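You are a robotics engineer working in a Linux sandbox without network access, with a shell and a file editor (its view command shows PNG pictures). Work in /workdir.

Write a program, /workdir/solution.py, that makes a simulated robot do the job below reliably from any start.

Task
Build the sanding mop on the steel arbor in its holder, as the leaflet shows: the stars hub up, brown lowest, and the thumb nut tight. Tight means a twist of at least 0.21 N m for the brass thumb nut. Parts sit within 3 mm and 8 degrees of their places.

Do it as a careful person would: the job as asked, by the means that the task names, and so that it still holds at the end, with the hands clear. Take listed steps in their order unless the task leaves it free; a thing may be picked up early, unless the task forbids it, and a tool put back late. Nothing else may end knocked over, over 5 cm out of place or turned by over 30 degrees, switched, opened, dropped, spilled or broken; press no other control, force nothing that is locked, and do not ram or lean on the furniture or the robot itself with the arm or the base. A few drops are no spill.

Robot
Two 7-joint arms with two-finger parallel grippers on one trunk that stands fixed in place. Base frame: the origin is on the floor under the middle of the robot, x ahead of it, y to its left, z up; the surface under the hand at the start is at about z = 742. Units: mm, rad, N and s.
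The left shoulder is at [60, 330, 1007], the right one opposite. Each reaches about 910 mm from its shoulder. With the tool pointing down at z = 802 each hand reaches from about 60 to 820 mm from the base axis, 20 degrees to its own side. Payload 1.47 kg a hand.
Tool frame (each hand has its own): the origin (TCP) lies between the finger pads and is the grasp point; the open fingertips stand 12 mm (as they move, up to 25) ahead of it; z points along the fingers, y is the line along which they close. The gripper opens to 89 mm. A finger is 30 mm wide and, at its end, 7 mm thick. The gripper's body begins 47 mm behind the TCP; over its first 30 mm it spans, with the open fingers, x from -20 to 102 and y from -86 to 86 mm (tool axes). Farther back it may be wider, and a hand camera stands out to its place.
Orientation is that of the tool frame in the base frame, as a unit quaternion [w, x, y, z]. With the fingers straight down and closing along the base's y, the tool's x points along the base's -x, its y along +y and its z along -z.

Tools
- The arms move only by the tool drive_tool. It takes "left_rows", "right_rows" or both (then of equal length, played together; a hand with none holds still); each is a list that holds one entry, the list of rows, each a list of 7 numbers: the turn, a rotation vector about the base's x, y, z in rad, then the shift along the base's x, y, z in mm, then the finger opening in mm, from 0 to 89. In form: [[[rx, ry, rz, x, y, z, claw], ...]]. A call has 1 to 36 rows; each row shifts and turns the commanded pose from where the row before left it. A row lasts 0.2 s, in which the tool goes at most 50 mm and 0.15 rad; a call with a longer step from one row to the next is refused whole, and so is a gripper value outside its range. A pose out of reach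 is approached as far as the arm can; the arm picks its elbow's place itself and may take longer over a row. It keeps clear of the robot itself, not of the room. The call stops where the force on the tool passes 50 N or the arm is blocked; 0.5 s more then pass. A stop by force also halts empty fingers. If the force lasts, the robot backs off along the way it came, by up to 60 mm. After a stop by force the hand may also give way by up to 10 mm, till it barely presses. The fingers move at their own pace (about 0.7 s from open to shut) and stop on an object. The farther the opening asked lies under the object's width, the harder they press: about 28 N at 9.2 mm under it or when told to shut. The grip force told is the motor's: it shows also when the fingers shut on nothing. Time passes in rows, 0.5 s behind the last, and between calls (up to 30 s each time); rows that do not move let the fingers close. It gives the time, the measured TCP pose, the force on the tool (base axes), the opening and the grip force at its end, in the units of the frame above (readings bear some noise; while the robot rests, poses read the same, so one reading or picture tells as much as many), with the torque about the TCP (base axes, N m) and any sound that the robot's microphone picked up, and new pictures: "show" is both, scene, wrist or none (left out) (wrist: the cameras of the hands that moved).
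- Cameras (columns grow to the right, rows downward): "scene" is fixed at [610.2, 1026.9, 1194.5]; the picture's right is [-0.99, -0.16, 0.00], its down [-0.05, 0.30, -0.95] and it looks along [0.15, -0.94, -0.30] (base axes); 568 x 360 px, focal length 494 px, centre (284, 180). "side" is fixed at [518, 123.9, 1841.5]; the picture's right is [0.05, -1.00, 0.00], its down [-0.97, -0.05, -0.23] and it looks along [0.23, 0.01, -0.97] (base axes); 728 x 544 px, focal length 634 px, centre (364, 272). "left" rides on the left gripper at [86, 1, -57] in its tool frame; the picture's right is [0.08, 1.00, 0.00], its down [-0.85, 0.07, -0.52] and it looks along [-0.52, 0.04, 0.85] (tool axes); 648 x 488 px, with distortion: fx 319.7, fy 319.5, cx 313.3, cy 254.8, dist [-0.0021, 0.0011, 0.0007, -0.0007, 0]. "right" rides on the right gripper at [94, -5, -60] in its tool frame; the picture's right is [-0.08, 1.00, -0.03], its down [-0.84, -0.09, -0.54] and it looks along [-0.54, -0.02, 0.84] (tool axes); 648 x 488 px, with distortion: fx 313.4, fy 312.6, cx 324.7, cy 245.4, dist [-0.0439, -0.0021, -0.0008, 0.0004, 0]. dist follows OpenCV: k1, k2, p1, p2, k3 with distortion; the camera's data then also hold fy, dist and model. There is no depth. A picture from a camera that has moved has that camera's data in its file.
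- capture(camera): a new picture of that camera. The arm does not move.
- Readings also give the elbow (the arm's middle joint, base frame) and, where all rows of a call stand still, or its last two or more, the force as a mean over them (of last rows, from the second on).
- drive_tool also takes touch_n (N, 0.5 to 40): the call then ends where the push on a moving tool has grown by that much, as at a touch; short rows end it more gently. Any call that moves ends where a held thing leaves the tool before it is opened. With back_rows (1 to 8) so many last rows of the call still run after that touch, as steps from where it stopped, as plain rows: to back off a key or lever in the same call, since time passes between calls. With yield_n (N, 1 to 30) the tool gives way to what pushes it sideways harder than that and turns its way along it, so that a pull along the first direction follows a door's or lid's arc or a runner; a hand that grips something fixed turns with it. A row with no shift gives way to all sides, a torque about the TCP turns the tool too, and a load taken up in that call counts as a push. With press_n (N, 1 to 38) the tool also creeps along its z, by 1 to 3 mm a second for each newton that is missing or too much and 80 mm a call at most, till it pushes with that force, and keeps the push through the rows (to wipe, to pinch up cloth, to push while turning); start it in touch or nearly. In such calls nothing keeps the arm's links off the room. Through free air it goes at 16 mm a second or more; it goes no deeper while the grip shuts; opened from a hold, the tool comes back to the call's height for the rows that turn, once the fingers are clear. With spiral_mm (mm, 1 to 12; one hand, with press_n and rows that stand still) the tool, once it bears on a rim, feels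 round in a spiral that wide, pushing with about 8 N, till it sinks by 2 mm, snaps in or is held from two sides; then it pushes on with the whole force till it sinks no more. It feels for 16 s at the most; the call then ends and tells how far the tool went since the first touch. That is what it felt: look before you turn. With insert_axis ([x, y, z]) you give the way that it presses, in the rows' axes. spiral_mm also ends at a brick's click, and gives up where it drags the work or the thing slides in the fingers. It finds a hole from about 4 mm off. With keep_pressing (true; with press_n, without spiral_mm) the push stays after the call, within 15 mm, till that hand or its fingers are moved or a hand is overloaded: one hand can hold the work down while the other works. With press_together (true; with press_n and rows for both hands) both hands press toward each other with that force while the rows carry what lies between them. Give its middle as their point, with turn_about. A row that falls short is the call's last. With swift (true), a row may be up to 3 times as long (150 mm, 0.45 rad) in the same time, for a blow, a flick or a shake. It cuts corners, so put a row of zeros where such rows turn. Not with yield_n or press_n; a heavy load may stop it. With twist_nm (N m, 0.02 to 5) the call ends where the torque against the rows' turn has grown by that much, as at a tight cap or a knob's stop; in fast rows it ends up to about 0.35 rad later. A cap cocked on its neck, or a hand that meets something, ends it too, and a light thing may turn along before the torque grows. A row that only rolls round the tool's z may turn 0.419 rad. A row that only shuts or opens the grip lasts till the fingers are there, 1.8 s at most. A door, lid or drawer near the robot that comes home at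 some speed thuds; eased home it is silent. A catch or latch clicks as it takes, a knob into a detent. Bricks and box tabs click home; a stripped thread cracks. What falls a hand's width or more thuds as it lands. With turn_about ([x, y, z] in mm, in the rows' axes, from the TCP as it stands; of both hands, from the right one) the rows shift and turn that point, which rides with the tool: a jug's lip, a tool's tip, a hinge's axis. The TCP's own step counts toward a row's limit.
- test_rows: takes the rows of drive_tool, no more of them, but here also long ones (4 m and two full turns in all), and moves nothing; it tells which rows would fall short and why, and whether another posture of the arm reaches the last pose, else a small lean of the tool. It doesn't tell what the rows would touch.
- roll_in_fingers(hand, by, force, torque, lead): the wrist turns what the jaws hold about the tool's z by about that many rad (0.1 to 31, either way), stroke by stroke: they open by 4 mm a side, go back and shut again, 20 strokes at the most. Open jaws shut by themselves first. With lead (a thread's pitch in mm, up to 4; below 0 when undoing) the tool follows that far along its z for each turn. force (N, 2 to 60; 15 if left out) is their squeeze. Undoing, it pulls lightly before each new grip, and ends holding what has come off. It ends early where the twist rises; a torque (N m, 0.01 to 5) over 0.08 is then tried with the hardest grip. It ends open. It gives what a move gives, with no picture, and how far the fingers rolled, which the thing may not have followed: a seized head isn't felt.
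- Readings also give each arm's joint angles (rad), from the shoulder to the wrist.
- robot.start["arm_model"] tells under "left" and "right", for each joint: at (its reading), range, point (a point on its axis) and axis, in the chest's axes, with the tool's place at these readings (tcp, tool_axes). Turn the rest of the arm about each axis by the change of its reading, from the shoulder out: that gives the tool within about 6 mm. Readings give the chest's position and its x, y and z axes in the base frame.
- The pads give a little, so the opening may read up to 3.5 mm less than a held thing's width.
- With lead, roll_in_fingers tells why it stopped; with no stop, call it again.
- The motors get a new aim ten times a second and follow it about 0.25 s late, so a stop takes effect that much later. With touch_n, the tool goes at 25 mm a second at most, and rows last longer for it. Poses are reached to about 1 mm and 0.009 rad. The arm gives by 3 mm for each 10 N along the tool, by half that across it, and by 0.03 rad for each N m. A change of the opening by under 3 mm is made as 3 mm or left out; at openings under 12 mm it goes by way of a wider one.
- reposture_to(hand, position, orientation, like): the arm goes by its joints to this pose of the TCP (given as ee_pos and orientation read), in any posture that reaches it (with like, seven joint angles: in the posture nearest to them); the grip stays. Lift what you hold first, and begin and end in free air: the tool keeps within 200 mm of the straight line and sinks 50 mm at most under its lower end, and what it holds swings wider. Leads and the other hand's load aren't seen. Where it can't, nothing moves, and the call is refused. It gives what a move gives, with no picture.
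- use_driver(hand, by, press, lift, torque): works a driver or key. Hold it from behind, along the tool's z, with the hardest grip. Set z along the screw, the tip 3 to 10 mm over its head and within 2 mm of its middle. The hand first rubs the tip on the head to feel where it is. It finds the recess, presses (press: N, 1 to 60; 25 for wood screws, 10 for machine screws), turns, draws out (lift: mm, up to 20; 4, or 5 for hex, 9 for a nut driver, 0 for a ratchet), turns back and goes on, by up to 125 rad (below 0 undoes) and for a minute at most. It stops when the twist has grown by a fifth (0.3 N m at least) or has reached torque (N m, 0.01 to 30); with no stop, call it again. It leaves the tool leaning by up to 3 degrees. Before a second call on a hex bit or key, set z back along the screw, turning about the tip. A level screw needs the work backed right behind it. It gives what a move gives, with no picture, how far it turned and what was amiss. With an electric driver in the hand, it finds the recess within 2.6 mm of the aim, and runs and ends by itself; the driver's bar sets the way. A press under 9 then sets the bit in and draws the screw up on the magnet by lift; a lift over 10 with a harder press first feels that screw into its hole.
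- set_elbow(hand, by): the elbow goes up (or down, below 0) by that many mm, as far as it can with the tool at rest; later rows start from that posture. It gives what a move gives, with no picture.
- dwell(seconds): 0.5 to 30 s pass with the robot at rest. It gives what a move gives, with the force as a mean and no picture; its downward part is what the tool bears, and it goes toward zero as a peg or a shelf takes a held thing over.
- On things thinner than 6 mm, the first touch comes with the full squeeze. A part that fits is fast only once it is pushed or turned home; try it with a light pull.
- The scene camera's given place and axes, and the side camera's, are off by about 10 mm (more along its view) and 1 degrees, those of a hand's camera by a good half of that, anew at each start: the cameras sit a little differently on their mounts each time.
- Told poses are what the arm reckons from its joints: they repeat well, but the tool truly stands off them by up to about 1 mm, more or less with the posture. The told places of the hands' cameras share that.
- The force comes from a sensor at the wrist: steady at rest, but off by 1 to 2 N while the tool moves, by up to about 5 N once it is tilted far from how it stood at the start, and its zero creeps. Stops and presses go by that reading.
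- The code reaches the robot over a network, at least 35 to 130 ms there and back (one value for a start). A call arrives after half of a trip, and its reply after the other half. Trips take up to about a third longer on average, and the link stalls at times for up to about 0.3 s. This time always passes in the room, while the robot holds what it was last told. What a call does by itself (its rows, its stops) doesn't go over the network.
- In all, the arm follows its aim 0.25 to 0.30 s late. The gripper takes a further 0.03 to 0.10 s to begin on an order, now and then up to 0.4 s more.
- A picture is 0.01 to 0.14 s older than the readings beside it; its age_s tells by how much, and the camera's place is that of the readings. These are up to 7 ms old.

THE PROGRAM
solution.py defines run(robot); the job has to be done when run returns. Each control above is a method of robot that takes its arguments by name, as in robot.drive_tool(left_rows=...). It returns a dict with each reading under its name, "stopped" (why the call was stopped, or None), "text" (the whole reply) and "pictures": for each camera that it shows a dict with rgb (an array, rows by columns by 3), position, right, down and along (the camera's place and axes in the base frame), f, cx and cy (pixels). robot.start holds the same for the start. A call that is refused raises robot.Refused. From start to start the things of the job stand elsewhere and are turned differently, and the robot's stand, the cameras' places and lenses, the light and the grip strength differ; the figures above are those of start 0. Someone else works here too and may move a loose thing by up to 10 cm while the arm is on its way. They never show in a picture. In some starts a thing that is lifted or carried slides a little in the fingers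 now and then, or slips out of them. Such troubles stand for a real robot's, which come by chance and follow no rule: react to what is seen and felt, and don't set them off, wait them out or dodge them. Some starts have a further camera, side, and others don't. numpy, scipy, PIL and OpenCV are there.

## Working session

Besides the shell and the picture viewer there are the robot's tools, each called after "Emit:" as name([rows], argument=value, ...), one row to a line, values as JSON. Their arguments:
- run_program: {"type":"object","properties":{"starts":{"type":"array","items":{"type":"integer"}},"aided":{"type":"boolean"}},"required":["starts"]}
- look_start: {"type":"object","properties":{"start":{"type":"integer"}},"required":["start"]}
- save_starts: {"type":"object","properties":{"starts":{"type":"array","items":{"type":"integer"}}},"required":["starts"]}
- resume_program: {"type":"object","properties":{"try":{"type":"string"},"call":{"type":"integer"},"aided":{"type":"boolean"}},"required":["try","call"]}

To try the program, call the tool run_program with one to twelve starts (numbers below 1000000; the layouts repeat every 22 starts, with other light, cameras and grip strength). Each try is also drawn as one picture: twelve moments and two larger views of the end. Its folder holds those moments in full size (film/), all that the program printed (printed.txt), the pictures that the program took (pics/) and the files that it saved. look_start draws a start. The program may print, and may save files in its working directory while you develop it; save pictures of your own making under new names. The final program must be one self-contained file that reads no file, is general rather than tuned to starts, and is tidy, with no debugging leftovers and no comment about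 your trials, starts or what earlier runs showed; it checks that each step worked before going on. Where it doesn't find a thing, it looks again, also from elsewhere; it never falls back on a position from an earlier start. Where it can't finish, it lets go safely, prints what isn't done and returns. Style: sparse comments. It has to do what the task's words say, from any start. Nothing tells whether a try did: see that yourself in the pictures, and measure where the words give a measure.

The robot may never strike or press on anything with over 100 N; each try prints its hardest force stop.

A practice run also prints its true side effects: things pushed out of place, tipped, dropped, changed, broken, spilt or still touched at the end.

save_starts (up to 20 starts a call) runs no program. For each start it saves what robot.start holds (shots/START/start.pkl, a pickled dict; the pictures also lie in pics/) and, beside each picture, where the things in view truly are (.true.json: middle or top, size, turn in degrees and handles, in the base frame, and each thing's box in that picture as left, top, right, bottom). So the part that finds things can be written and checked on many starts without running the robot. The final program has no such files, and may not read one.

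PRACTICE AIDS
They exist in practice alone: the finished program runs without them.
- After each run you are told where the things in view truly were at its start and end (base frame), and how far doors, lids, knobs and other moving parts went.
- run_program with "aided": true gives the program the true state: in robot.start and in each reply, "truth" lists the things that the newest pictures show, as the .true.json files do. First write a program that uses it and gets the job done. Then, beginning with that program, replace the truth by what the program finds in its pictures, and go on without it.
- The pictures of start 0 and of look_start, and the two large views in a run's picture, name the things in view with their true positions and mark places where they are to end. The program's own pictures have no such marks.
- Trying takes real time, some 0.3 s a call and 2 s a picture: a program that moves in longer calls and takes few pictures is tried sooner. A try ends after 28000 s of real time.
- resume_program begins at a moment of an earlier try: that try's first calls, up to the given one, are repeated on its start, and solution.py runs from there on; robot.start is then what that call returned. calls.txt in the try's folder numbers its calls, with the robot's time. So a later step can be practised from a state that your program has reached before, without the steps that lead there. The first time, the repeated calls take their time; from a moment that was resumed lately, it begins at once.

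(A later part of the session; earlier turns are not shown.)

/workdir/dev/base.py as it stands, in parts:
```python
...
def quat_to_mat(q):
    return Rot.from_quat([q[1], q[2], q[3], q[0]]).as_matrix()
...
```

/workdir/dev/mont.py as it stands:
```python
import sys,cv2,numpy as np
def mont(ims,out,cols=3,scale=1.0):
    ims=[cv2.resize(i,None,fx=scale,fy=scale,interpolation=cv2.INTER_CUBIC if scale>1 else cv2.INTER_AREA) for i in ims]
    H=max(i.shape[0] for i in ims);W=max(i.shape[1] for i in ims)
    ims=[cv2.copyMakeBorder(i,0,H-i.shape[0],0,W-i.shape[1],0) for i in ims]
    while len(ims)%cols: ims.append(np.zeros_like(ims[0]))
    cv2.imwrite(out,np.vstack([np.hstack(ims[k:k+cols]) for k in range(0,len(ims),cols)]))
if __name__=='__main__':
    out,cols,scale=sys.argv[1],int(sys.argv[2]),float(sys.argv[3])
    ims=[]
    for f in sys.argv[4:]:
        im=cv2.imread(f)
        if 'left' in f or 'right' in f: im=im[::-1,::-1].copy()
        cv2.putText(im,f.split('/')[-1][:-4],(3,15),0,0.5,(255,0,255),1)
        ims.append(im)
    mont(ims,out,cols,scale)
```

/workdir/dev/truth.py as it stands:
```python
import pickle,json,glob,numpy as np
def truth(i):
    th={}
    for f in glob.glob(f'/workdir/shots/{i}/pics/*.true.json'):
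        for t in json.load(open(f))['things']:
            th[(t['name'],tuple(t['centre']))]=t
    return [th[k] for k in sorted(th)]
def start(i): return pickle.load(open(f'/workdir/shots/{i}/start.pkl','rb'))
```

View /tmp/a.png

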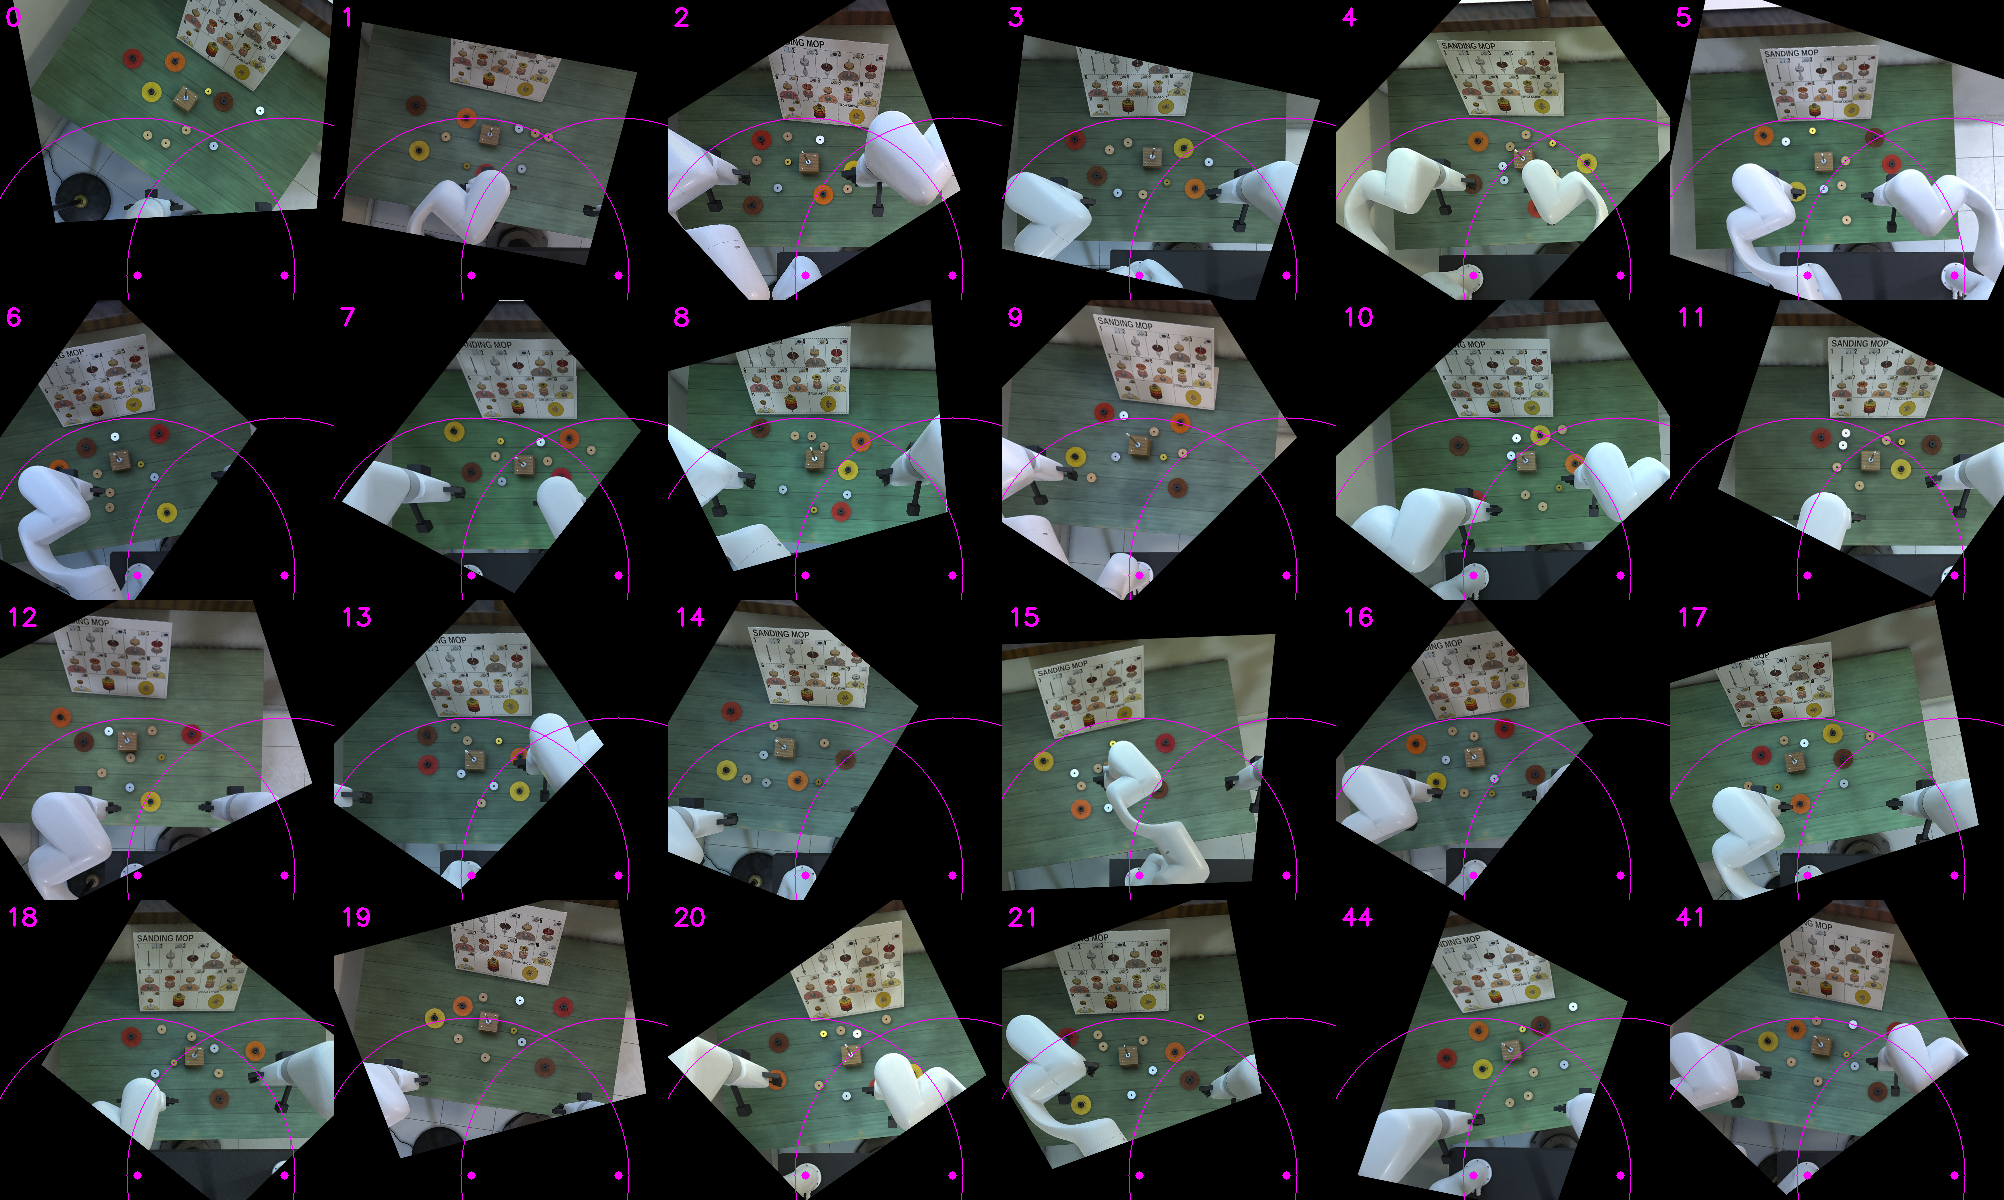

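Emit:
run_program(starts=[2], aided=true)

```text
start 2: the program ran to its end; ended at 106 s after 73 calls; force stops 0; side effects: none; picture: runs/005_start2/film.png
truly, at the start (base frame, mm): metal flange middle [456.0, 453.0, 747.0], turned 11.0 degrees; brown sanding star middle [380.0, 569.0, 748.0], turned -165.0 degrees; wooden spacer middle [688.0, 406.0, 746.0], turned -74.0 degrees; red sanding star middle [676.0, 526.0, 748.0], turned -78.0 degrees; wooden spacer middle [449.0, 138.0, 746.0], turned 51.0 degrees; orange sanding star middle [425.0, 249.0, 748.0], turned 52.0 degrees; wooden spacer middle [582.0, 546.0, 746.0], turned 119.0 degrees; yellow sanding star middle [532.0, 109.0, 748.0], turned -77.0 degrees; metal flange middle [671.0, 259.0, 747.0], turned -73.0 degrees; brass thumb nut middle [572.0, 405.0, 748.0], turned 167.0 degrees; steel arbor middle [560.0, 307.0, 823.0], turned -91.0 degrees
truly, at the end (base frame, mm): metal flange middle [560.0, 307.0, 790.0], turned -27.0 degrees; brown sanding star middle [560.0, 307.0, 801.0], turned 167.0 degrees; wooden spacer middle [688.0, 406.0, 746.0], turned -74.0 degrees; red sanding star middle [676.0, 526.0, 748.0], turned -78.0 degrees; wooden spacer middle [449.0, 138.0, 746.0], turned 51.0 degrees; orange sanding star middle [425.0, 249.0, 748.0], turned 52.0 degrees; wooden spacer middle [614.0, 608.0, 746.0], turned 116.0 degrees; yellow sanding star middle [532.0, 109.0, 748.0], turned -77.0 degrees; metal flange middle [671.0, 259.0, 747.0], turned -73.0 degrees; brass thumb nut middle [572.0, 405.0, 748.0], turned 167.0 degrees; steel arbor middle [560.0, 307.0, 823.0], turned -91.0 degrees; sanding mop leaflet middle [839.0, 207.0, 874.0], turned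 -96.0 degrees
0.3] [-0.003, 0.98, 0.198, 0.002] F [-0.2, 0.1, 0.0] w 60.4 0.1 None
move left [582.  546.  767.5] -> [582.0, 546.3, 767.6] [0.001, 0.981, 0.192, 0.0] F [0.1, -0.2, -0.1] w 60.4 0.1 None
move left [582.  546.  767.5] -> [581.9, 546.0, 767.9] [0.001, 0.981, 0.192, 0.001] F [0.0, -0.1, 0.0] w 60.4 0.1 None
move left [582.  546.  767.5] -> [581.9, 546.1, 767.9] [0.001, 0.98, 0.197, 0.001] F [0.2, -0.2, 0.1] w 60.4 0.1 None
grip [581.9, 546.0, 767.9] 30.4 0.0 [0.1, -0.3, 0.0] []
move left [582 546 960] -> [582.0, 545.6, 959.2] [-0.002, 0.98, 0.198, -0.001] F [0.5, 0.4, -0.1] w 30.4 0.1 None
move left [560. 307. 950.] -> [559.6, 306.3, 951.0] [0.0, 1.0, -0.023, -0.001] F [-0.3, 0.1, 0.1] w 30.4 0.0 None
[-0.283, 0.124, 0.346, 1.948, -0.047, 1.079, 0.037]
move left [560.  307.  928.5] -> [560.5, 307.4, 927.9] [0.001, 1.0, -0.023, -0.001] F [-0.1, -0.1, 0.2] w 30.4 0.0 None
move left [560.  307.  928.5] -> [560.5, 307.4, 928.2] [0.001, 1.0, -0.023, 0.0] F [0.0, 0.0, 0.1] w 30.4 0.1 None
move left [560.  307.  928.5] -> [559.4, 307.6, 929.3] [0.001, 1.0, -0.023, 0.0] F [0.1, 0.0, 0.1] w 30.4 0.0 None
[{'name': 'brown sanding star', 'centre': [560.0, 307.0, 801.0], 'size': [90.0, 90.0, 13.0], 'yaw': 167.0, 'tilt': 0, 'foot_top_z': [795.0, 808.0]}, {'name': 'steel arbor', 'centre': [560.0, 307.0, 823.0], 'size': [19.0, 22.0, 152.0], 'yaw': -91.0, 'tilt': 0, 'foot_top_z': [747.0, 899.0]}, {'name': 'sanding mop leaflet', 'centre': [839.0, 207.0, 874.0], 'size': [420.0, 193.0, 265.0], 'yaw': -96.0, 'tilt': 0, 'foot_top_z': [742.0, 1007.0]}]
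move left [560.  307.  910.5] -> [559.9, 307.0, 909.6] [0.001, 1.0, -0.023, -0.001] F [0.1, 0.1, 0.2] w 30.4 0.1 None
move left [559.9 307.  855. ] -> [559.1, 306.7, 854.9] [0.001, 1.0, -0.026, 0.0] F [-0.1, -0.2, 0.1] w 30.4 0.1 None
open []
move left [559.9 307.  960. ] -> [560.0, 307.2, 959.4] [0.0, 1.0, -0.026, 0.0] F [-0.1, 0.1, 0.1] w 50.4 0.1 None
[]
[{'name': 'metal flange', 'centre': [560.0, 307.0, 790.0], 'size': [38.0, 38.0, 10.0], 'yaw': -27.0, 'tilt': 0, 'foot_top_z': [785.0, 795.0]}, {'name': 'brown sanding star', 'centre': [560.0, 307.0, 801.0], 'size': [90.0, 90.0, 13.0], 'yaw': 167.0, 'tilt': 0, 'foot_top_z': [795.0, 808.0]}, {'name': 'steel arbor', 'centre': [560.0, 307.0, 823.0], 'size': [19.0, 22.0, 152.0], 'yaw': -91.0, 'tilt': 0, 'foot_top_z': [747.0, 899.0]}, {'name': 'sanding mop leaflet', 'centre': [839.0, 207.0, 874.0], 'size': [420.0, 193.0, 265.0], 'yaw': -96.0, 'tilt': 0, 'foot_top_z': [742.0, 1007.0]}]
```

```bash
cd /workdir/runs/005_start2; ls pics | grep png | tr '\n' ' '; cut -c1-260 printed.txt | head -66; cd ../..; P=runs/005_start2/pics; python3 dev/mont.py /tmp/a.png 2 1.5 $(ls $P/*right.png | tail -2); python3 dev/mont.py /tmp/b.png 4 0.75 $(ls $P/*left.png | tail -n +2 | head -12)
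```

```text
000_left.png 000_right.png 000_scene.png 000_side.png 010_right.png 012_right.png 022_left.png 026_left.png 030_left.png 033_left.png 035_left.png 039_left.png 047_left.png 051_left.png 055_left.png 058_left.png 060_left.png 064_left.png 072_left.png 076_left.png 081_left.png 083_left.png 086_left.png 089_left.png move right [ 300 -330 1100] -> [299.0, -330.0, 1099.6] [0.001, 0.541, 0.841, -0.002] F [0.2, 0.3, 0.2] w 88.8 0.1 None
[-0.035, -0.801, 0.023, 2.313, 0.012, 1.632, -2.018]
move right [ 300 -330 1100] -> [301.0, -329.8, 1099.8] [0.003, 1.0, 0.0, 0.0] F [-0.2, 0.1, 0.3] w 88.8 0.1 None
[-0.665, -0.89, 0.367, 2.295, 0.281, 1.695, -0.391]
move left [ 420  420 1060] -> [419.7, 419.1, 1060.3] [-0.001, 0.434, 0.901, 0.0] F [-0.2, -0.3, -0.1] w 88.8 0.0 None
[-0.731, -0.405, 0.4, 2.135, 0.155, 1.384, 1.854]
move left [ 420  420 1060] -> [420.4, 420.8, 1060.3] [-0.001, 0.992, 0.124, -0.001] F [0.0, 0.1, 0.0] w 88.8 0.0 None
[-0.377, -0.367, 0.11, 2.135, 0.037, 1.372, -0.031]
move left [ 420  250 1000] -> [419.1, 249.6, 999.4] [0.001, 1.0, 0.0, 0.001] F [-0.5, 0.0, -0.1] w 60.0 0.2 None
move right [ 420  -50 1050] -> [420.3, -49.6, 1051.3] [-0.588, 0.386, 0.391, 0.593] F [-0.3, 0.2, 0.2] w 88.8 0.1 None
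[0.101, 0.176, -0.017, 2.499, 1.833, 1.901, -2.658] []
move left [ 420  250 1000] -> [419.7, 250.1, 1000.1] [0.001, 0.708, 0.706, -0.002] F [-0.3, 0.1, 0.3] w 60.0 0.0 None
move right [ 300 -330 1100] -> [299.7, -330.1, 1100.2] [0.0, 1.0, -0.003, 0.0] F [0.0, 0.2, 0.1] w 88.8 0.0 None
[-0.6, -0.874, 0.33, 2.299, 0.253, 1.686, -0.349]
move left [456 453 960] -> [455.8, 453.5, 960.2] [-0.001, 0.989, 0.148, -0.001] F [-0.2, 0.0, 0.1] w 56.8 0.1 None
[-0.487, -0.175, 0.176, 2.246, 0.033, 1.07, -0.031]
move left [456 453 800] -> [456.1, 452.3, 800.2] [0.001, 0.988, 0.154, 0.002] F [0.5, 0.3, 0.6] w 56.8 0.0 None
move left [456.  453.  767.5] -> [455.7, 453.4, 767.2] [0.002, 0.989, 0.15, 0.002] F [0.1, -0.2, 0.0] w 56.8 0.0 None
move left [456.  453.  767.5] -> [455.6, 453.1, 767.1] [0.0, 0.989, 0.149, -0.003] F [0.1, 0.2, 0.2] w 56.8 0.0 None
move left [456.  453.  767.5] -> [456.8, 453.1, 768.2] [-0.004, 0.989, 0.15, 0.0] F [0.0, 0.0, 0.1] w 56.8 0.0 None
grip [456.7, 452.9, 768.2] 37.6 24.9 [0.0, -0.2, 0.1] []
move left [456 453 960] -> [455.7, 453.1, 959.5] [0.002, 0.989, 0.149, 0.002] F [0.0, 0.3, -0.1] w 37.2 24.0 None
move left [560. 307. 950.] -> [560.6, 305.8, 951.0] [-0.001, 1.0, -0.022, 0.003] F [0.2, -0.1, -0.1] w 37.2 23.8 None
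[-0.257, 0.12, 0.318, 1.953, -0.045, 1.068, 0.037]
move left [560.  307.  928.5] -> [560.0, 308.2, 928.1] [-0.001, 1.0, -0.023, -0.002] F [0.1, -0.2, -0.2] w 37.2 24.2 None
move left [560.  307.  928.5] -> [559.1, 306.9, 928.6] [-0.001, 1.0, -0.023, -0.001] F [-0.1, -0.2, -0.3] w 37.2 23.8 None
move left [560.  307.  928.5] -> [560.4, 307.1, 928.4] [0.005, 1.0, -0.024, 0.002] F [-0.3, -0.1, -0.1] w 37.2 23.8 None
[{'name': 'metal flange', 'centre': [560.0, 307.0, 907.0], 'size': [38.0, 38.0, 10.0], 'yaw': -12.0, 'tilt': 1, 'foot_top_z': [901.0, 912.0]}, {'name': 'steel arbor', 'centre': [560.0, 307.0, 823.0], 'size': [19.0, 22.0, 152.0], 'yaw': -91.0, 'tilt': 0, 'foot_
move left [560.  307.  910.5] -> [560.8, 307.0, 910.8] [0.005, 1.0, -0.023, 0.002] F [0.0, -0.2, 0.0] w 37.2 24.6 None
move left [560.8 307.  855. ] -> [560.5, 306.9, 854.1] [0.005, 1.0, -0.024, 0.002] F [-0.2, 0.0, -0.5] w 37.2 23.8 None
open []
move left [560.8 307.  960. ] -> [560.7, 307.1, 959.4] [0.003, 1.0, -0.023, 0.001] F [0.0, 0.0, -0.2] w 47.6 0.0 None
[]
[{'name': 'metal flange', 'centre': [560.0, 307.0, 790.0], 'size': [38.0, 38.0, 10.0], 'yaw': -27.0, 'tilt': 0, 'foot_top_z': [785.0, 795.0]}, {'name': 'steel arbor', 'centre': [560.0, 307.0, 823.0], 'size': [19.0, 22.0, 152.0], 'yaw': -91.0, 'tilt': 0, 'foot_
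move left [380 569 960] -> [379.9, 569.2, 960.8] [-0.001, 0.95, 0.313, 0.001] F [0.1, -0.1, -0.2] w 47.6 0.0 None
[-0.648, -0.225, 0.007, 2.299, 0.0, 1.068, -0.003]
move left [380 569 800] -> [380.0, 568.6, 799.5] [0.001, 0.948, 0.317, -0.001] F [0.4, 0.1, 0.1] w 47.6 0.0 None
move left [380.  569.  770.5] -> [379.8, 569.3, 770.7] [0.001, 0.948, 0.317, -0.001] F [-0.1, -0.1, 0.0] w 47.6 0.1 None
move left [380.  569.  770.5] -> [380.0, 569.2, 770.6] [-0.002, 0.95, 0.313, 0.001] F [0.1, -0.1, 0.1] w 47.6 0.1 None
move left [380.  569.  770.5] -> [379.8, 568.9, 770.4] [0.001, 0.948, 0.317, -0.001] F [0.0, -0.2, 0.1] w 47.6 0.1 None
grip [380.0, 569.0, 770.9] 26.8 27.8 [0.4, 0.0, 1.1] []
move left [380 569 960] -> [379.9, 568.3, 958.8] [0.001, 0.948, 0.317, -0.001] F [-0.3, 0.0, -0.2] w 26.4 28.6 None
move left [560. 307. 950.] -> [560.6, 306.8, 950.3] [-0.001, 1.0, -0.026, 0.003] F [-0.1, 0.1, -0.2] w 26.4 28.0 None
[-0.314, 0.122, 0.377, 1.955, -0.054, 1.068, 0.035]
move left [560.  307.  931.5] -> [559.7, 306.7, 931.4] [-0.003, 1.0, -0.021, -0.002] F [-0.1, 0.1, 0.0] w 26.4 28.1 None
move left [560.  307.  931.5] -> [559.9, 307.8, 931.6] [0.004, 1.0, -0.025, 0.001] F [0.1, -0.1, -0.1] w 26.4 28.1 None
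move left [560.  307.  931.5] -> [560.3, 306.0, 931.1] [-0.001, 1.0, -0.022, -0.003] F [-0.2, 0.0, -0.2] w 26.4 27.9 None
[{'name': 'brown sanding star', 'centre': [560.0, 306.0, 908.0], 'size': [90.0, 90.0, 13.0], 'yaw': 160.0, 'tilt': 0, 'foot_top_z': [902.0, 915.0]}, {'name': 'steel arbor', 'centre': [560.0, 307.0, 823.0], 'size': [19.0, 22.0, 152.0], 'yaw': -91.0, 'tilt': 0, 
move left [560.  307.  913.5] -> [560.3, 308.1, 913.8] [-0.001, 1.0, -0.022, -0.002] F [0.0, -0.2, -0.1] w 26.4 27.9 None
move left [560.3 308.1 855. ] -> [560.2, 308.5, 855.0] [-0.001, 1.0, -0.022, -0.003] F [-0.4, -0.2, 0.0] w 26.4 27.9 None
open []
move left [560.3 308.1 960. ] -> [560.1, 308.2, 959.0] [-0.001, 1.0, -0.021, -0.002] F [-0.4, -0.1, 0.2] w 36.4 0.0 None
[]
[{'name': 'metal flange', 'centre': [560.0, 307.0, 790.0], 'size': [38.0, 38.0, 10.0], 'yaw': -27.0, 'tilt': 0, 'foot_top_z': [785.0, 795.0]}, {'name': 'brown sanding star', 'centre': [560.0, 307.0, 801.0], 'size': [90.0, 90.0, 13.0], 'yaw': 167.0, 'tilt': 0, 
move left [582 546 960] -> [582.4, 544.4, 960.7] [0.001, 0.981, 0.193, -0.001] F [-0.2, 0.0, 0.1] w 60.4 0.0 None
[-0.559, 0.33, 0.199, 1.641, -0.068, 1.18, 0.044]
move left [582 546 800] -> [581.3, 547.3, 800.3] [-0.003, 0.98, 0.198, 0.002] F [-0.2, 0.1, 0.0] w 60.4 0.1 None
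move left [582.  546.  767.5] -> [582.0, 546.3, 767.6] [0.001, 0.981, 0.192, 0.0] F [0.1, -0.2, -0.1] w 60.4 0.1 None
move left [582.  546.  767.5] -> [581.9, 546.0, 767.9] [0.001, 0.981, 0.192, 0.001] F [0.0, -0.1, 0.0] w 60.4 0.1 None
move left [582.  546.  767.5] -> [581.9, 546.1, 767.9] [0.001, 0.98, 0.197, 0.001] F [0.2, -0.2, 0.1] w 60.4 0.1 None
grip [581.9, 546.0, 767.9] 30.4 0.0 [0.1, -0.3, 0.0] []
move left [582 546 960] -> [582.0, 545.6, 959.2] [-0.002, 0.98, 0.198, -0.001] F [0.5, 0.4, -0.1] w 30.4 0.1 None
move left [560. 307. 950.] -> [559.6, 306.3, 951.0] [0.0, 1.0, -0.023, -0.001] F [-0.3, 0.1, 0.1] w 30.4 0.0 None
[-0.283, 0.124, 0.346, 1.948, -0.047, 1.079, 0.037]
move left [560.  307.  928.5] -> [560.5, 307.4, 927.9] [0.001, 1.0, -0.023, -0.001] F [-0.1, -0.1, 0.2] w 30.4 0.0 None
move left [560.  307.  928.5] -> [560.5, 307.4, 928.2] [0.001, 1.0, -0.023, 0.0] F [0.0, 0.0, 0.1] w 30.4 0.1 None
```

View /tmp/a.png

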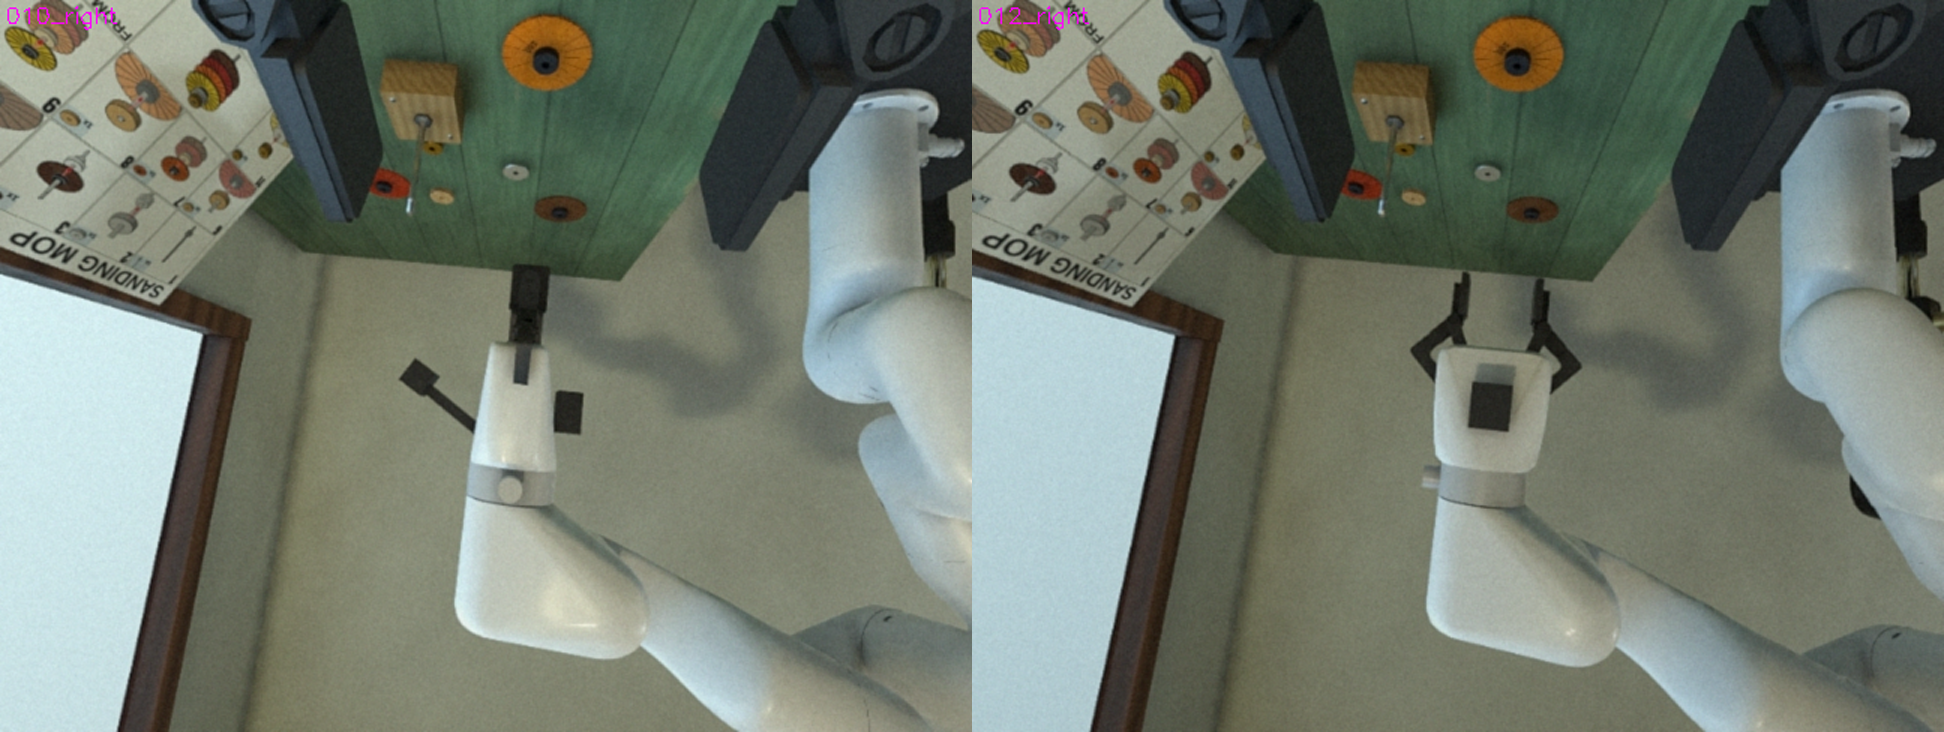

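View /tmp/b.png

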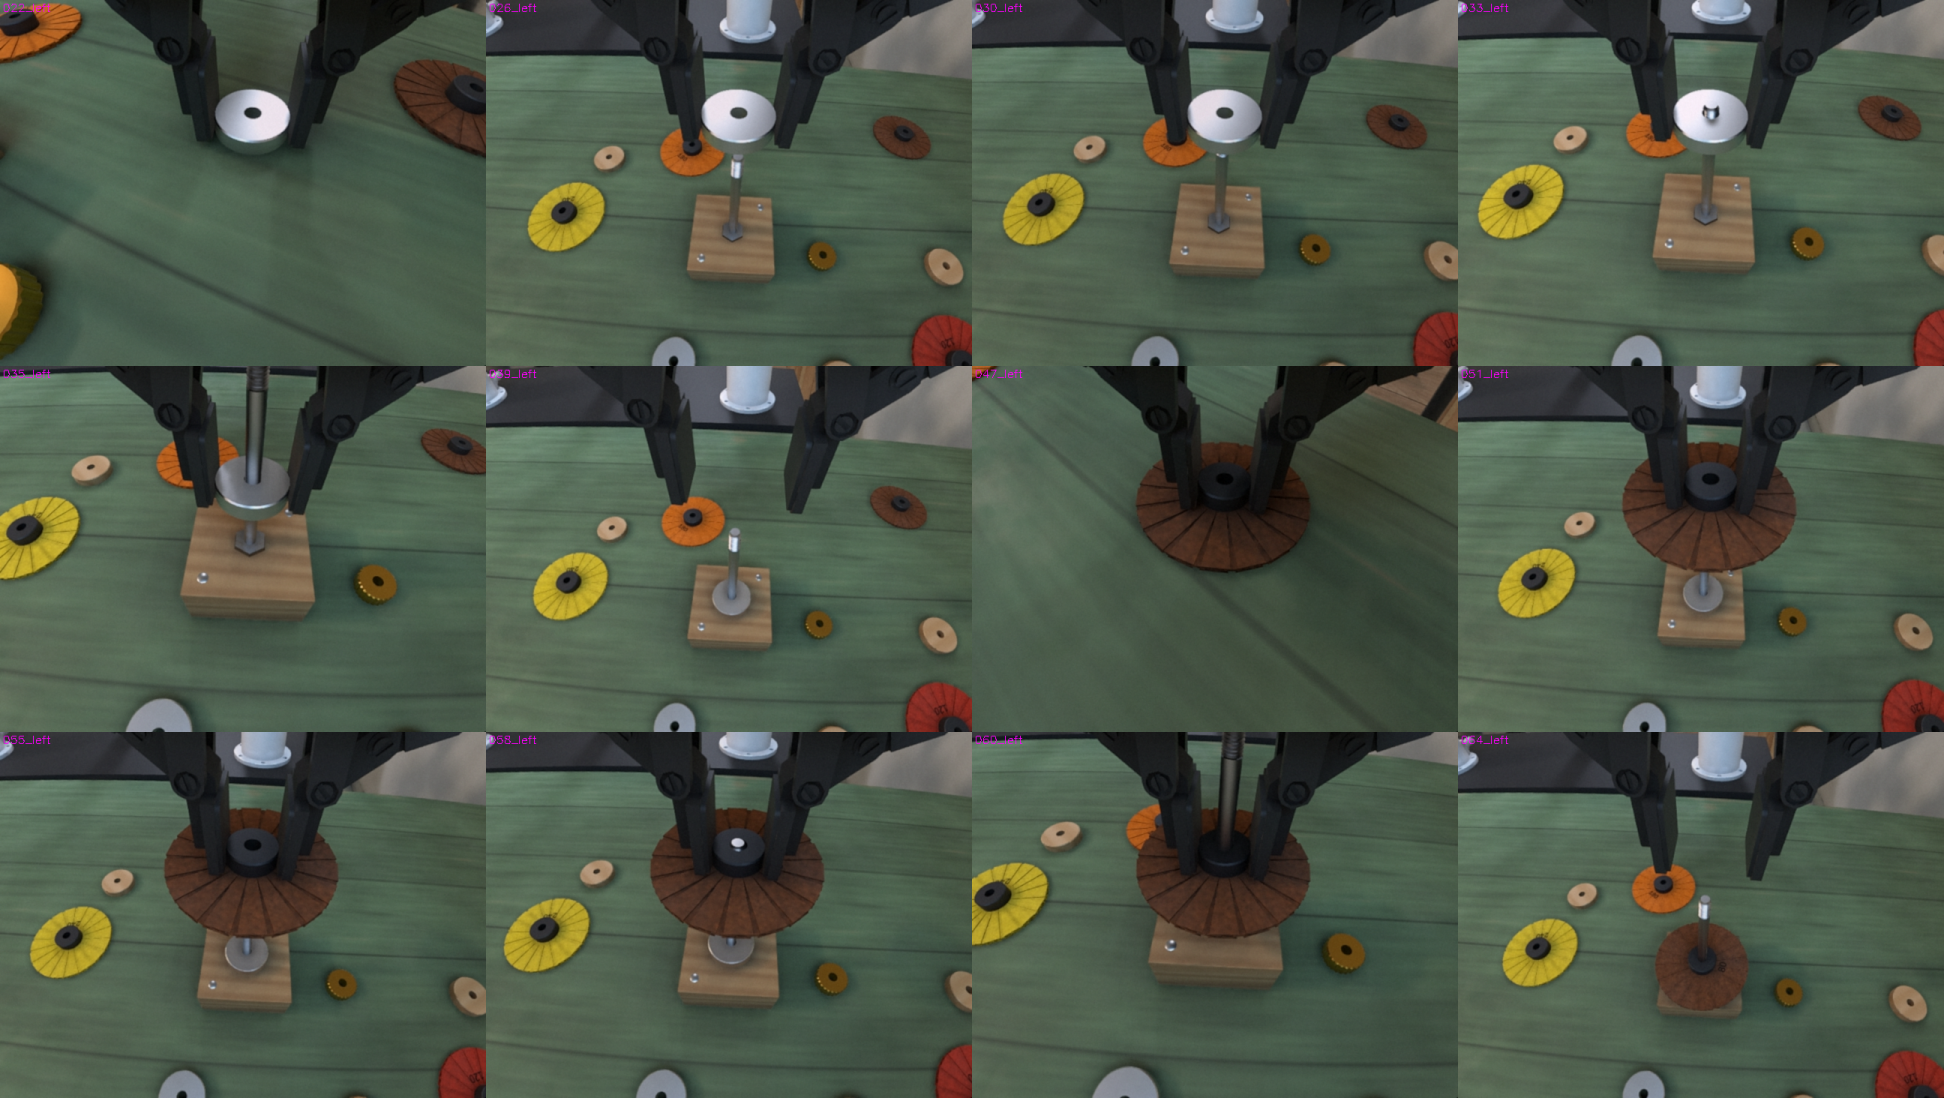

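```bash
cd /workdir; cat > /tmp/a.py <<'E'
import sys,os; sys.path.insert(0,'/workdir/dev')
from truth import *
from base import *
ids=sorted([int(x) for x in os.listdir('shots')])
np.set_printoptions(precision=2,suppress=True,linewidth=200)
for h in ('left','right'):
    J=np.array([start(i)[h+'_joint angles'] for i in ids]); print(J.min(0),J.max(0),np.sort(J[:,6]))
    P=np.array([start(i)[h+'_ee_pos'] for i in ids]); print(P.min(0),P.max(0))
    C=[]
    for i in ids:
        s=start(i);R=quat_to_mat(s[h+'_orientation']);p=s['pictures'][h]
        C.append([*(R.T@(p['position']-s[h+'_ee_pos'])),*(R.T@p['along']),*p.get('dist',[0]*5)[:2]])
    C=np.array(C);print(C.min(0),C.max(0))
    print({start(i)['pictures'][h].get('model') for i in ids},{start(i)['pictures'][h]['rgb'].shape for i in ids})
E
python3 /tmp/a.py; cat runs/005_start2/calls.txt | cut -c1-150 | sed -n 18,24p
```

```text
[-1.79 -0.81 -0.99  1.72 -0.66  1.31 -2.8 ] [ 1.64 -0.26  1.11  2.25  0.4   1.79  2.81] [-2.8  -2.8  -2.8  -2.77 -2.77 -2.76 -2.75 -2.7  -2.68 -2.68 -2.67 -2.63 -2.6  -2.6  -2.56 -2.55 -2.54 -2.52 -2.52 -2.5  -2.5  -2.42 -2.41  2.04  2.38  2.39  2.39  2.41  2.41  2.42  2.42  2.43  2.44
  2.44  2.44  2.44  2.44  2.52  2.54  2.57  2.57  2.59  2.59  2.59  2.6   2.6   2.6   2.6   2.62  2.62  2.65  2.65  2.66  2.67  2.68  2.69  2.7   2.73  2.73  2.81]
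[ 315.8  151.3 1037.1] [ 489.7  636.3 1152.9]
[ 79.    -5.27 -62.4   -0.58  -0.07   0.81  -0.07  -0.02] [ 95.7    7.68 -52.7   -0.44   0.07   0.9    0.01   0.03]
{'radial'} {(488, 648, 3)}
[ 0.24 -1.12 -0.93  1.33 -0.95  1.29 -2.62] [ 1.74  0.26  0.55  2.15  0.01  2.18 -2.21] [-2.62 -2.62 -2.62 -2.59 -2.54 -2.53 -2.51 -2.49 -2.48 -2.48 -2.47 -2.47 -2.47 -2.46 -2.46 -2.46 -2.46 -2.46 -2.46 -2.45 -2.45 -2.45 -2.45 -2.45 -2.45 -2.44 -2.44 -2.44 -2.44 -2.44 -2.42 -2.42 -2.42
 -2.42 -2.42 -2.4  -2.37 -2.37 -2.37 -2.36 -2.35 -2.35 -2.32 -2.32 -2.32 -2.31 -2.31 -2.29 -2.29 -2.29 -2.29 -2.27 -2.26 -2.25 -2.25 -2.24 -2.24 -2.24 -2.21 -2.21]
[ 319.3 -430.5 1033.3] [ 498.    75.7 1152.3]
[ 84.9   -6.1  -62.9   -0.59  -0.06   0.81  -0.07  -0.02] [ 96.7    6.9  -55.88  -0.44   0.07   0.9    0.01   0.03]
{'radial'} {(488, 648, 3)}
18 36.5 s drive_tool
19 38.1 s drive_tool
20 38.3 s capture
21 39.6 s drive_tool
22 40.5 s drive_tool
23 41.4 s drive_tool
24 41.5 s capture
```

```bash
cd /workdir; cat > dev/arm0.py <<'E'
import math, pickle
import numpy as np
import cv2
from scipy.spatial.transform import Rotation as Rot
SHOULDER = {"left": np.array([60.0, 330.0, 1007.0]), "right": np.array([60.0, -330.0, 1007.0])}
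LOG=[]
def wrap(a): return (a+math.pi)%(2*math.pi)-math.pi
def tail(r): return ' | '.join(r['text'].split('chest axes')[1].split('\n')[1:])
class Arm:
    def __init__(self, robot, name):
        self.robot, self.name, self.shoulder = robot, name, SHOULDER[name]
        self.read(robot.start)
        self.aim, self.aim_axes, self.claw = self.pos, self.axes, min(self.width, 89.0)
        wrist = robot.start[name + "_joint angles"][6] * (1 if name == "left" else -1)
        facing = math.atan2(self.axes[1, 0], self.axes[0, 0])
        self.roll = wrist + wrap(facing - self.heading(self.pos) - wrist)
        self.lean = 0.0
    def read(self, reply):
        w, x, y, z = reply[self.name + "_orientation"]
        self.pos = np.array(reply[self.name + "_ee_pos"], float)
        self.axes = Rot.from_quat([x, y, z, w]).as_matrix()
        self.width = reply[self.name + "_width"]
        self.grip = reply[self.name + "_gripper_force"]
        self.force = np.array(reply[self.name + "_force"], float)
        self.torque = np.array(reply[self.name + "_torque"], float)
        self.reply=reply
        return reply
    def heading(self, p):
        return math.atan2(p[1] - self.shoulder[1], p[0] - self.shoulder[0])
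    def axes_at(self, p, roll, lean):
        return Rot.from_euler("ZYZ", [self.heading(p), -lean, roll]).as_matrix() @ np.diag([1.0, -1.0, -1.0])
    def drive(self, rows, **options):
        rows = [[float(v) for v in row] for row in rows]
        reply = self.read(self.robot.drive_tool(**{self.name + "_rows": [rows]}, **options))
        self.claw = rows[-1][6]
        for row in rows:
            self.aim = self.aim + row[3:6]
            self.aim_axes = Rot.from_rotvec(row[:3]).as_matrix() @ self.aim_axes
        print(' ',self.name[0],reply['time_s'],self.pos,'err',np.round(self.pos-self.aim,1),np.round(1000*Rot.from_matrix(self.axes@self.aim_axes.T).as_rotvec()),'F',self.force,'w',self.width,self.grip,options,tail(reply))
        if reply["stopped"] or "press_n" in options or np.linalg.norm(self.aim - self.pos) > 4:
            self.aim, self.aim_axes = self.pos, self.axes
        return reply
    def go(self, p, roll=None, lean=None, claw=None, step=40.0, **options):
        p = np.array(p, float)
        roll = self.roll if roll is None else roll
        lean = self.lean if lean is None else lean
        claw = self.claw if claw is None else claw
        n = max(1, math.ceil(np.linalg.norm(p - self.aim) / step))
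        while True:
            rows, at, axes = [], self.aim, self.aim_axes
            for t in np.arange(1, n + 1) / n:
                q = self.aim + t * (p - self.aim)
                new = self.axes_at(q, self.roll + t * (roll - self.roll), self.lean + t * (lean - self.lean))
                rows.append([*Rot.from_matrix(new @ axes.T).as_rotvec(), *(q - at), claw])
                at, axes = q, new
            if max(np.linalg.norm(r[:3]) for r in rows) < 0.145: break
            n += 1
        self.roll, self.lean = roll, lean
        for i in range(0, n, 36):
            if self.drive(rows[i:i + 36], **options)["stopped"]:
                return False
        return True
    def jaws(self,c): return self.drive([[0,0,0,0,0,0,c]])
    def snap(self,tag):
        r=self.robot.capture(camera=self.name)
        pic=dict(r['pictures'][self.name]); pic['rgb']=cv2.imencode('.png',pic['rgb'])[1]
        LOG.append(dict(tag=tag,hand=self.name,pic=pic,pos=self.pos,axes=self.axes,width=self.width,truth=r.get('truth'),q=self.reply[self.name+'_joint angles']))
        return r.get('truth')
E
cat > dev/e3.py <<'E'
ORDER=['metal','brown','wooden','red','wooden','orange','wooden','yellow','metal','brass']
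DIM={'metal':(38,0,10),'wooden':(40,0,9),'brass':(30,0,12)}
def run(robot):
    try: job(robot)
    finally: pickle.dump(LOG,open('log.pkl','wb'))
def job(robot):
    L,R=Arm(robot,'left'),Arm(robot,'right')
    R.go([300,-330,1100],0,0)
    things=list(robot.start['truth'])
    for hd in (0.35,-0.2,-0.75):
        L.go([60+470*math.cos(hd),330+470*math.sin(hd),1130],0,0.55)
        for t in L.snap('survey'):
            if not any(t['name']==o['name'] and t['centre']==o['centre'] for o in things): things.append(t)
    a=[t for t in things if 'arbor' in t['name']][0]; A=np.array(a['centre'][:2]); T=a['foot_top_z'][0]-5
    L.go([*A,T+260],0,0); L.snap('arbor_hi')
    for roll in (-1.7,1.7,0):
        L.go([*A,T+175],roll,0); L.snap('arbor')
    L.go([*A,T+215])
    seat=T+43
    for k in ORDER:
        t=min([t for t in things if t['name'].startswith(k)],key=lambda t:np.linalg.norm(t['centre'][:2]-A)); things.remove(t)
        p=np.array(t['centre'][:2]); dia,low,hgt=DIM.get(k,(28,3,13))
        for attempt in range(3):
            print('==',k,attempt)
            def near(tr,p):
                c=[t for t in tr if t['name'].startswith(k) and np.linalg.norm(t['centre'][:2]-A)>5]
                return np.array(min(c,key=lambda t:np.linalg.norm(t['centre'][:2]-p))['centre'][:2]) if c else p
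            for _ in range(3):
                roll=0 if np.linalg.norm(p-A)>190 and p[0]<A[0] else (1.6 if p[1]>A[1] else -1.6)-L.heading(p)
                L.go([*p,T+215],roll,0,dia+18); q=near(L.snap('hover '+k),p)
                if np.linalg.norm(q-p)>3: print('MOVED hover',p,q); p=q; continue
                L.go([*p,T+70]); q=near(L.snap('close '+k),p)
                if np.linalg.norm(q-p)>3: print('MOVED close',p,q); L.go([*p,T+215]); p=q; continue
                break
            zg=24.7+low+1
            L.go([*p,T+zg],step=5,touch_n=5)
            L.jaws(dia-10)
            def inhand(tag):
                tr=L.snap(tag+' '+k)
                c=[t for t in tr if t['name'].startswith(k)]
                if c:
                    t=min(c,key=lambda t:np.linalg.norm(t['centre']-L.pos)); print('HELD',tag,np.round(L.axes.T@(t['centre']-L.pos),1),t['centre'],t['tilt'],t['yaw'])
            inhand('grip')
            L.go([*p,T+215]); L.go([*A,T+215],0)
            L.go([*A,T+157+zg+5],step=10); inhand('held')
            if L.width<dia-5:
                print('LOST'); L.go([*A,T+260]); tr=L.snap('lost'); print([t for t in tr if t['name'].startswith(k)]); p=near(tr,p); continue
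            if k=='brass':
                L.go([*A,T+157+zg-15],step=1,touch_n=4); inhand('on')
                L.drive([[0,0,0,0,0,0,L.claw]]*3,press_n=5); inhand('on')
                for i in range(5):
                    r=L.read(robot.roll_in_fingers(hand='left',by=6.28 if i<2 else 31,force=15,torque=0.3,lead=1.25)); print('ROLL',r['time_s'],L.pos,L.force,L.torque,L.width,tail(r),[k for k in r if not k.startswith(('left','right'))]); inhand('rolled')
                    if 'twist' in tail(r) and i>=2: break
                L.aim,L.aim_axes,L.claw=L.pos,L.axes,L.width
                L.drive([[0,0,0,0,0,20,L.claw]]*3); inhand('after')
                break
            if not L.go([*A,T+157+zg-12],step=1.5,touch_n=3):
                L.drive([[0,0,0,0,0,0,L.claw]]*3,press_n=8,spiral_mm=4); inhand('spiral')
            L.go([*L.aim[:2],max(T+157-43,seat+zg-2)],step=4,touch_n=5); inhand('low')
            L.jaws(dia+10)
            L.go([*L.aim[:2],T+215]); inhand('after')
            break
        seat+=hgt
E
cat dev/arm0.py dev/e3.py > solution.py
```

```text
(no output)
```

Emit:
run_program(starts=[3], aided=true)

```text
start 3: the program ran to its end; ended at 431 s after 194 calls; force stops 0; side effects: none; picture: runs/006_start3/film.png
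truly, at the start (base frame, mm): metal flange middle [564.0, 27.0, 748.0], turned 162.0 degrees; brown sanding star middle [500.0, 525.0, 750.0], turned -25.0 degrees; wooden spacer middle [419.0, 319.0, 748.0], turned -101.0 degrees; red sanding star middle [661.0, 623.0, 750.0], turned 138.0 degrees; wooden spacer middle [616.0, 469.0, 748.0], turned 77.0 degrees; orange sanding star middle [447.0, 87.0, 750.0], turned -82.0 degrees; wooden spacer middle [649.0, 387.0, 748.0], turned -75.0 degrees; yellow sanding star middle [627.0, 138.0, 750.0], turned 28.0 degrees; metal flange middle [425.0, 431.0, 748.0], turned 137.0 degrees; brass thumb nut middle [472.0, 213.0, 749.0], turned -29.0 degrees; steel arbor middle [578.0, 280.0, 824.0], turned -91.0 degrees
truly, at the end (base frame, mm): metal flange middle [578.0, 280.0, 880.0], turned -174.0 degrees; brown sanding star middle [578.0, 280.0, 803.0], turned -53.0 degrees; wooden spacer middle [578.0, 280.0, 835.0], turned 160.0 degrees; red sanding star middle [578.0, 280.0, 824.0], turned 38.0 degrees; wooden spacer middle [578.0, 280.0, 857.0], turned -22.0 degrees; orange sanding star middle [578.0, 280.0, 846.0], turned -56.0 degrees; wooden spacer middle [578.0, 280.0, 814.0], turned -167.0 degrees; yellow sanding star middle [578.0, 280.0, 868.0], turned 112.0 degrees; metal flange middle [578.0, 280.0, 791.0], turned 118.0 degrees; brass thumb nut middle [578.0, 280.0, 891.0], turned 35.0 degrees; steel arbor middle [578.0, 280.0, 824.0], turned -92.0 degrees; sanding mop leaflet middle [863.0, 345.0, 876.0], turned -89.0 degrees
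2.8] err [ 0.   0.  -0.2] [1. 4. 4.] F [-0.2 -0.3  0.2] w 48.0 0.1 {} 
  l 241.3 [472.  212.9 769.4] err [ 0.  -0.1  0.7] [0. 3. 4.] F [-0.4 -0.2  0. ] w 48.0 0.1 {'touch_n': 5} 
  l 242.3 [472.3 212.7 769. ] err [ 0.3 -0.3  0.3] [0. 3. 4.] F [-0.1 -0.4  0.4] w 30.0 25.4 {} 
HELD grip [-0.3 -0.7 20. ] [473.0, 213.0, 749.0] 0 -29.0
  l 244.0 [471.6 212.7 958.2] err [-0.4 -0.3  0.2] [0. 6. 1.] F [-0.5  0.2 -0.7] w 30.0 25.0 {} 
  l 246.9 [577.8 279.8 958.8] err [-0.2 -0.2  0.8] [-2. -2.  0.] F [-0.4 -0.3 -0.4] w 30.0 25.8 {} 
  l 248.1 [577.8 280.1 931.6] err [-0.2  0.1  0.9] [-2.  0. -2.] F [-0.1 -0.2 -0.3] w 30.0 25.0 {} 
HELD held [ 0.2  0.  19.6] [578.0, 280.0, 912.0] 0 57.0
  l 252.3 [578.2 279.6 917.9] err [ 0.2 -0.4  7.2] [-2. -2. -2.] F [-0.2  0.2  0.6] w 30.0 25.2 {'touch_n': 4} stopped in row 18 (left hand): the force on the tool changed by as much as was asked; the commanded pose now lies on the row's line, as far along as the tool got
HELD on [ 0.7 -0.5 19.9] [579.0, 280.0, 898.0] 0 57.0
  l 253.6 [578.3 279.7 917.9] err [0.1 0.1 0. ] [-0. -2.  0.] F [-1.1  0.   5. ] w 30.0 25.2 {'press_n': 5} 
HELD on [ 0.6 -0.4 19.9] [579.0, 280.0, 898.0] 0 57.0
ROLL 281.8 [578.2 280.5 916.9] [ 0.  -0.2  0.1] [ 0.03  0.01 -0.01] 45.2 fingers rolled: 6.283 | strokes: 4 ['stopped', 'text', 'time_s', 'chest position', 'chest axes', 'fingers rolled', 'strokes', 'truth', 'pictures']
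HELD rolled [-0.1  0.6 19.9] [578.0, 280.0, 897.0] 0 58.0
ROLL 311.0 [578.2 281.5 915.8] [-0.2 -0.4  0.1] [ 0.05 -0.01  0.  ] 45.2 fingers rolled: 6.283 | strokes: 4 ['stopped', 'text', 'time_s', 'chest position', 'chest axes', 'fingers rolled', 'strokes', 'truth', 'pictures']
HELD rolled [-0.1  1.8 19.8] [578.0, 280.0, 896.0] 0 61.0
ROLL 375.9 [577.6 280.1 914.5] [-0.2 -0.4 -0.2] [ 0.06 -0.01  0.  ] 45.2 fingers rolled: 18.5 | strokes: 7 ['stopped', 'text', 'time_s', 'chest position', 'chest axes', 'fingers rolled', 'strokes', 'truth', 'pictures']
HELD rolled [-0.2 -0.4 22.5] [578.0, 280.0, 892.0] 0 90.0
ROLL 429.1 [576.9 280.2 913.8] [0.1 0.  0.2] [-0.01  0.04  0.01] 44.0 fingers rolled: 7.191 | strokes: 6 | stopped: the twist at the wrist rose to the torque asked for ['stopped', 'text', 'time_s', 'chest position', 'chest axes', 'fingers rolled', 'strokes', 'truth', 'pictures']
HELD rolled [ 0.7  0.8 22.8] [578.0, 280.0, 891.0] 0 35.0
  l 430.4 [576.7 280.2 973.4] err [-0.2  0.  -0.4] [0. 0. 0.] F [-0.1 -0.1 -0.2] w 44.0 0.0 {} 
HELD after [-0.1  1.8 82.4] [578.0, 280.0, 891.0] 0 35.0
```

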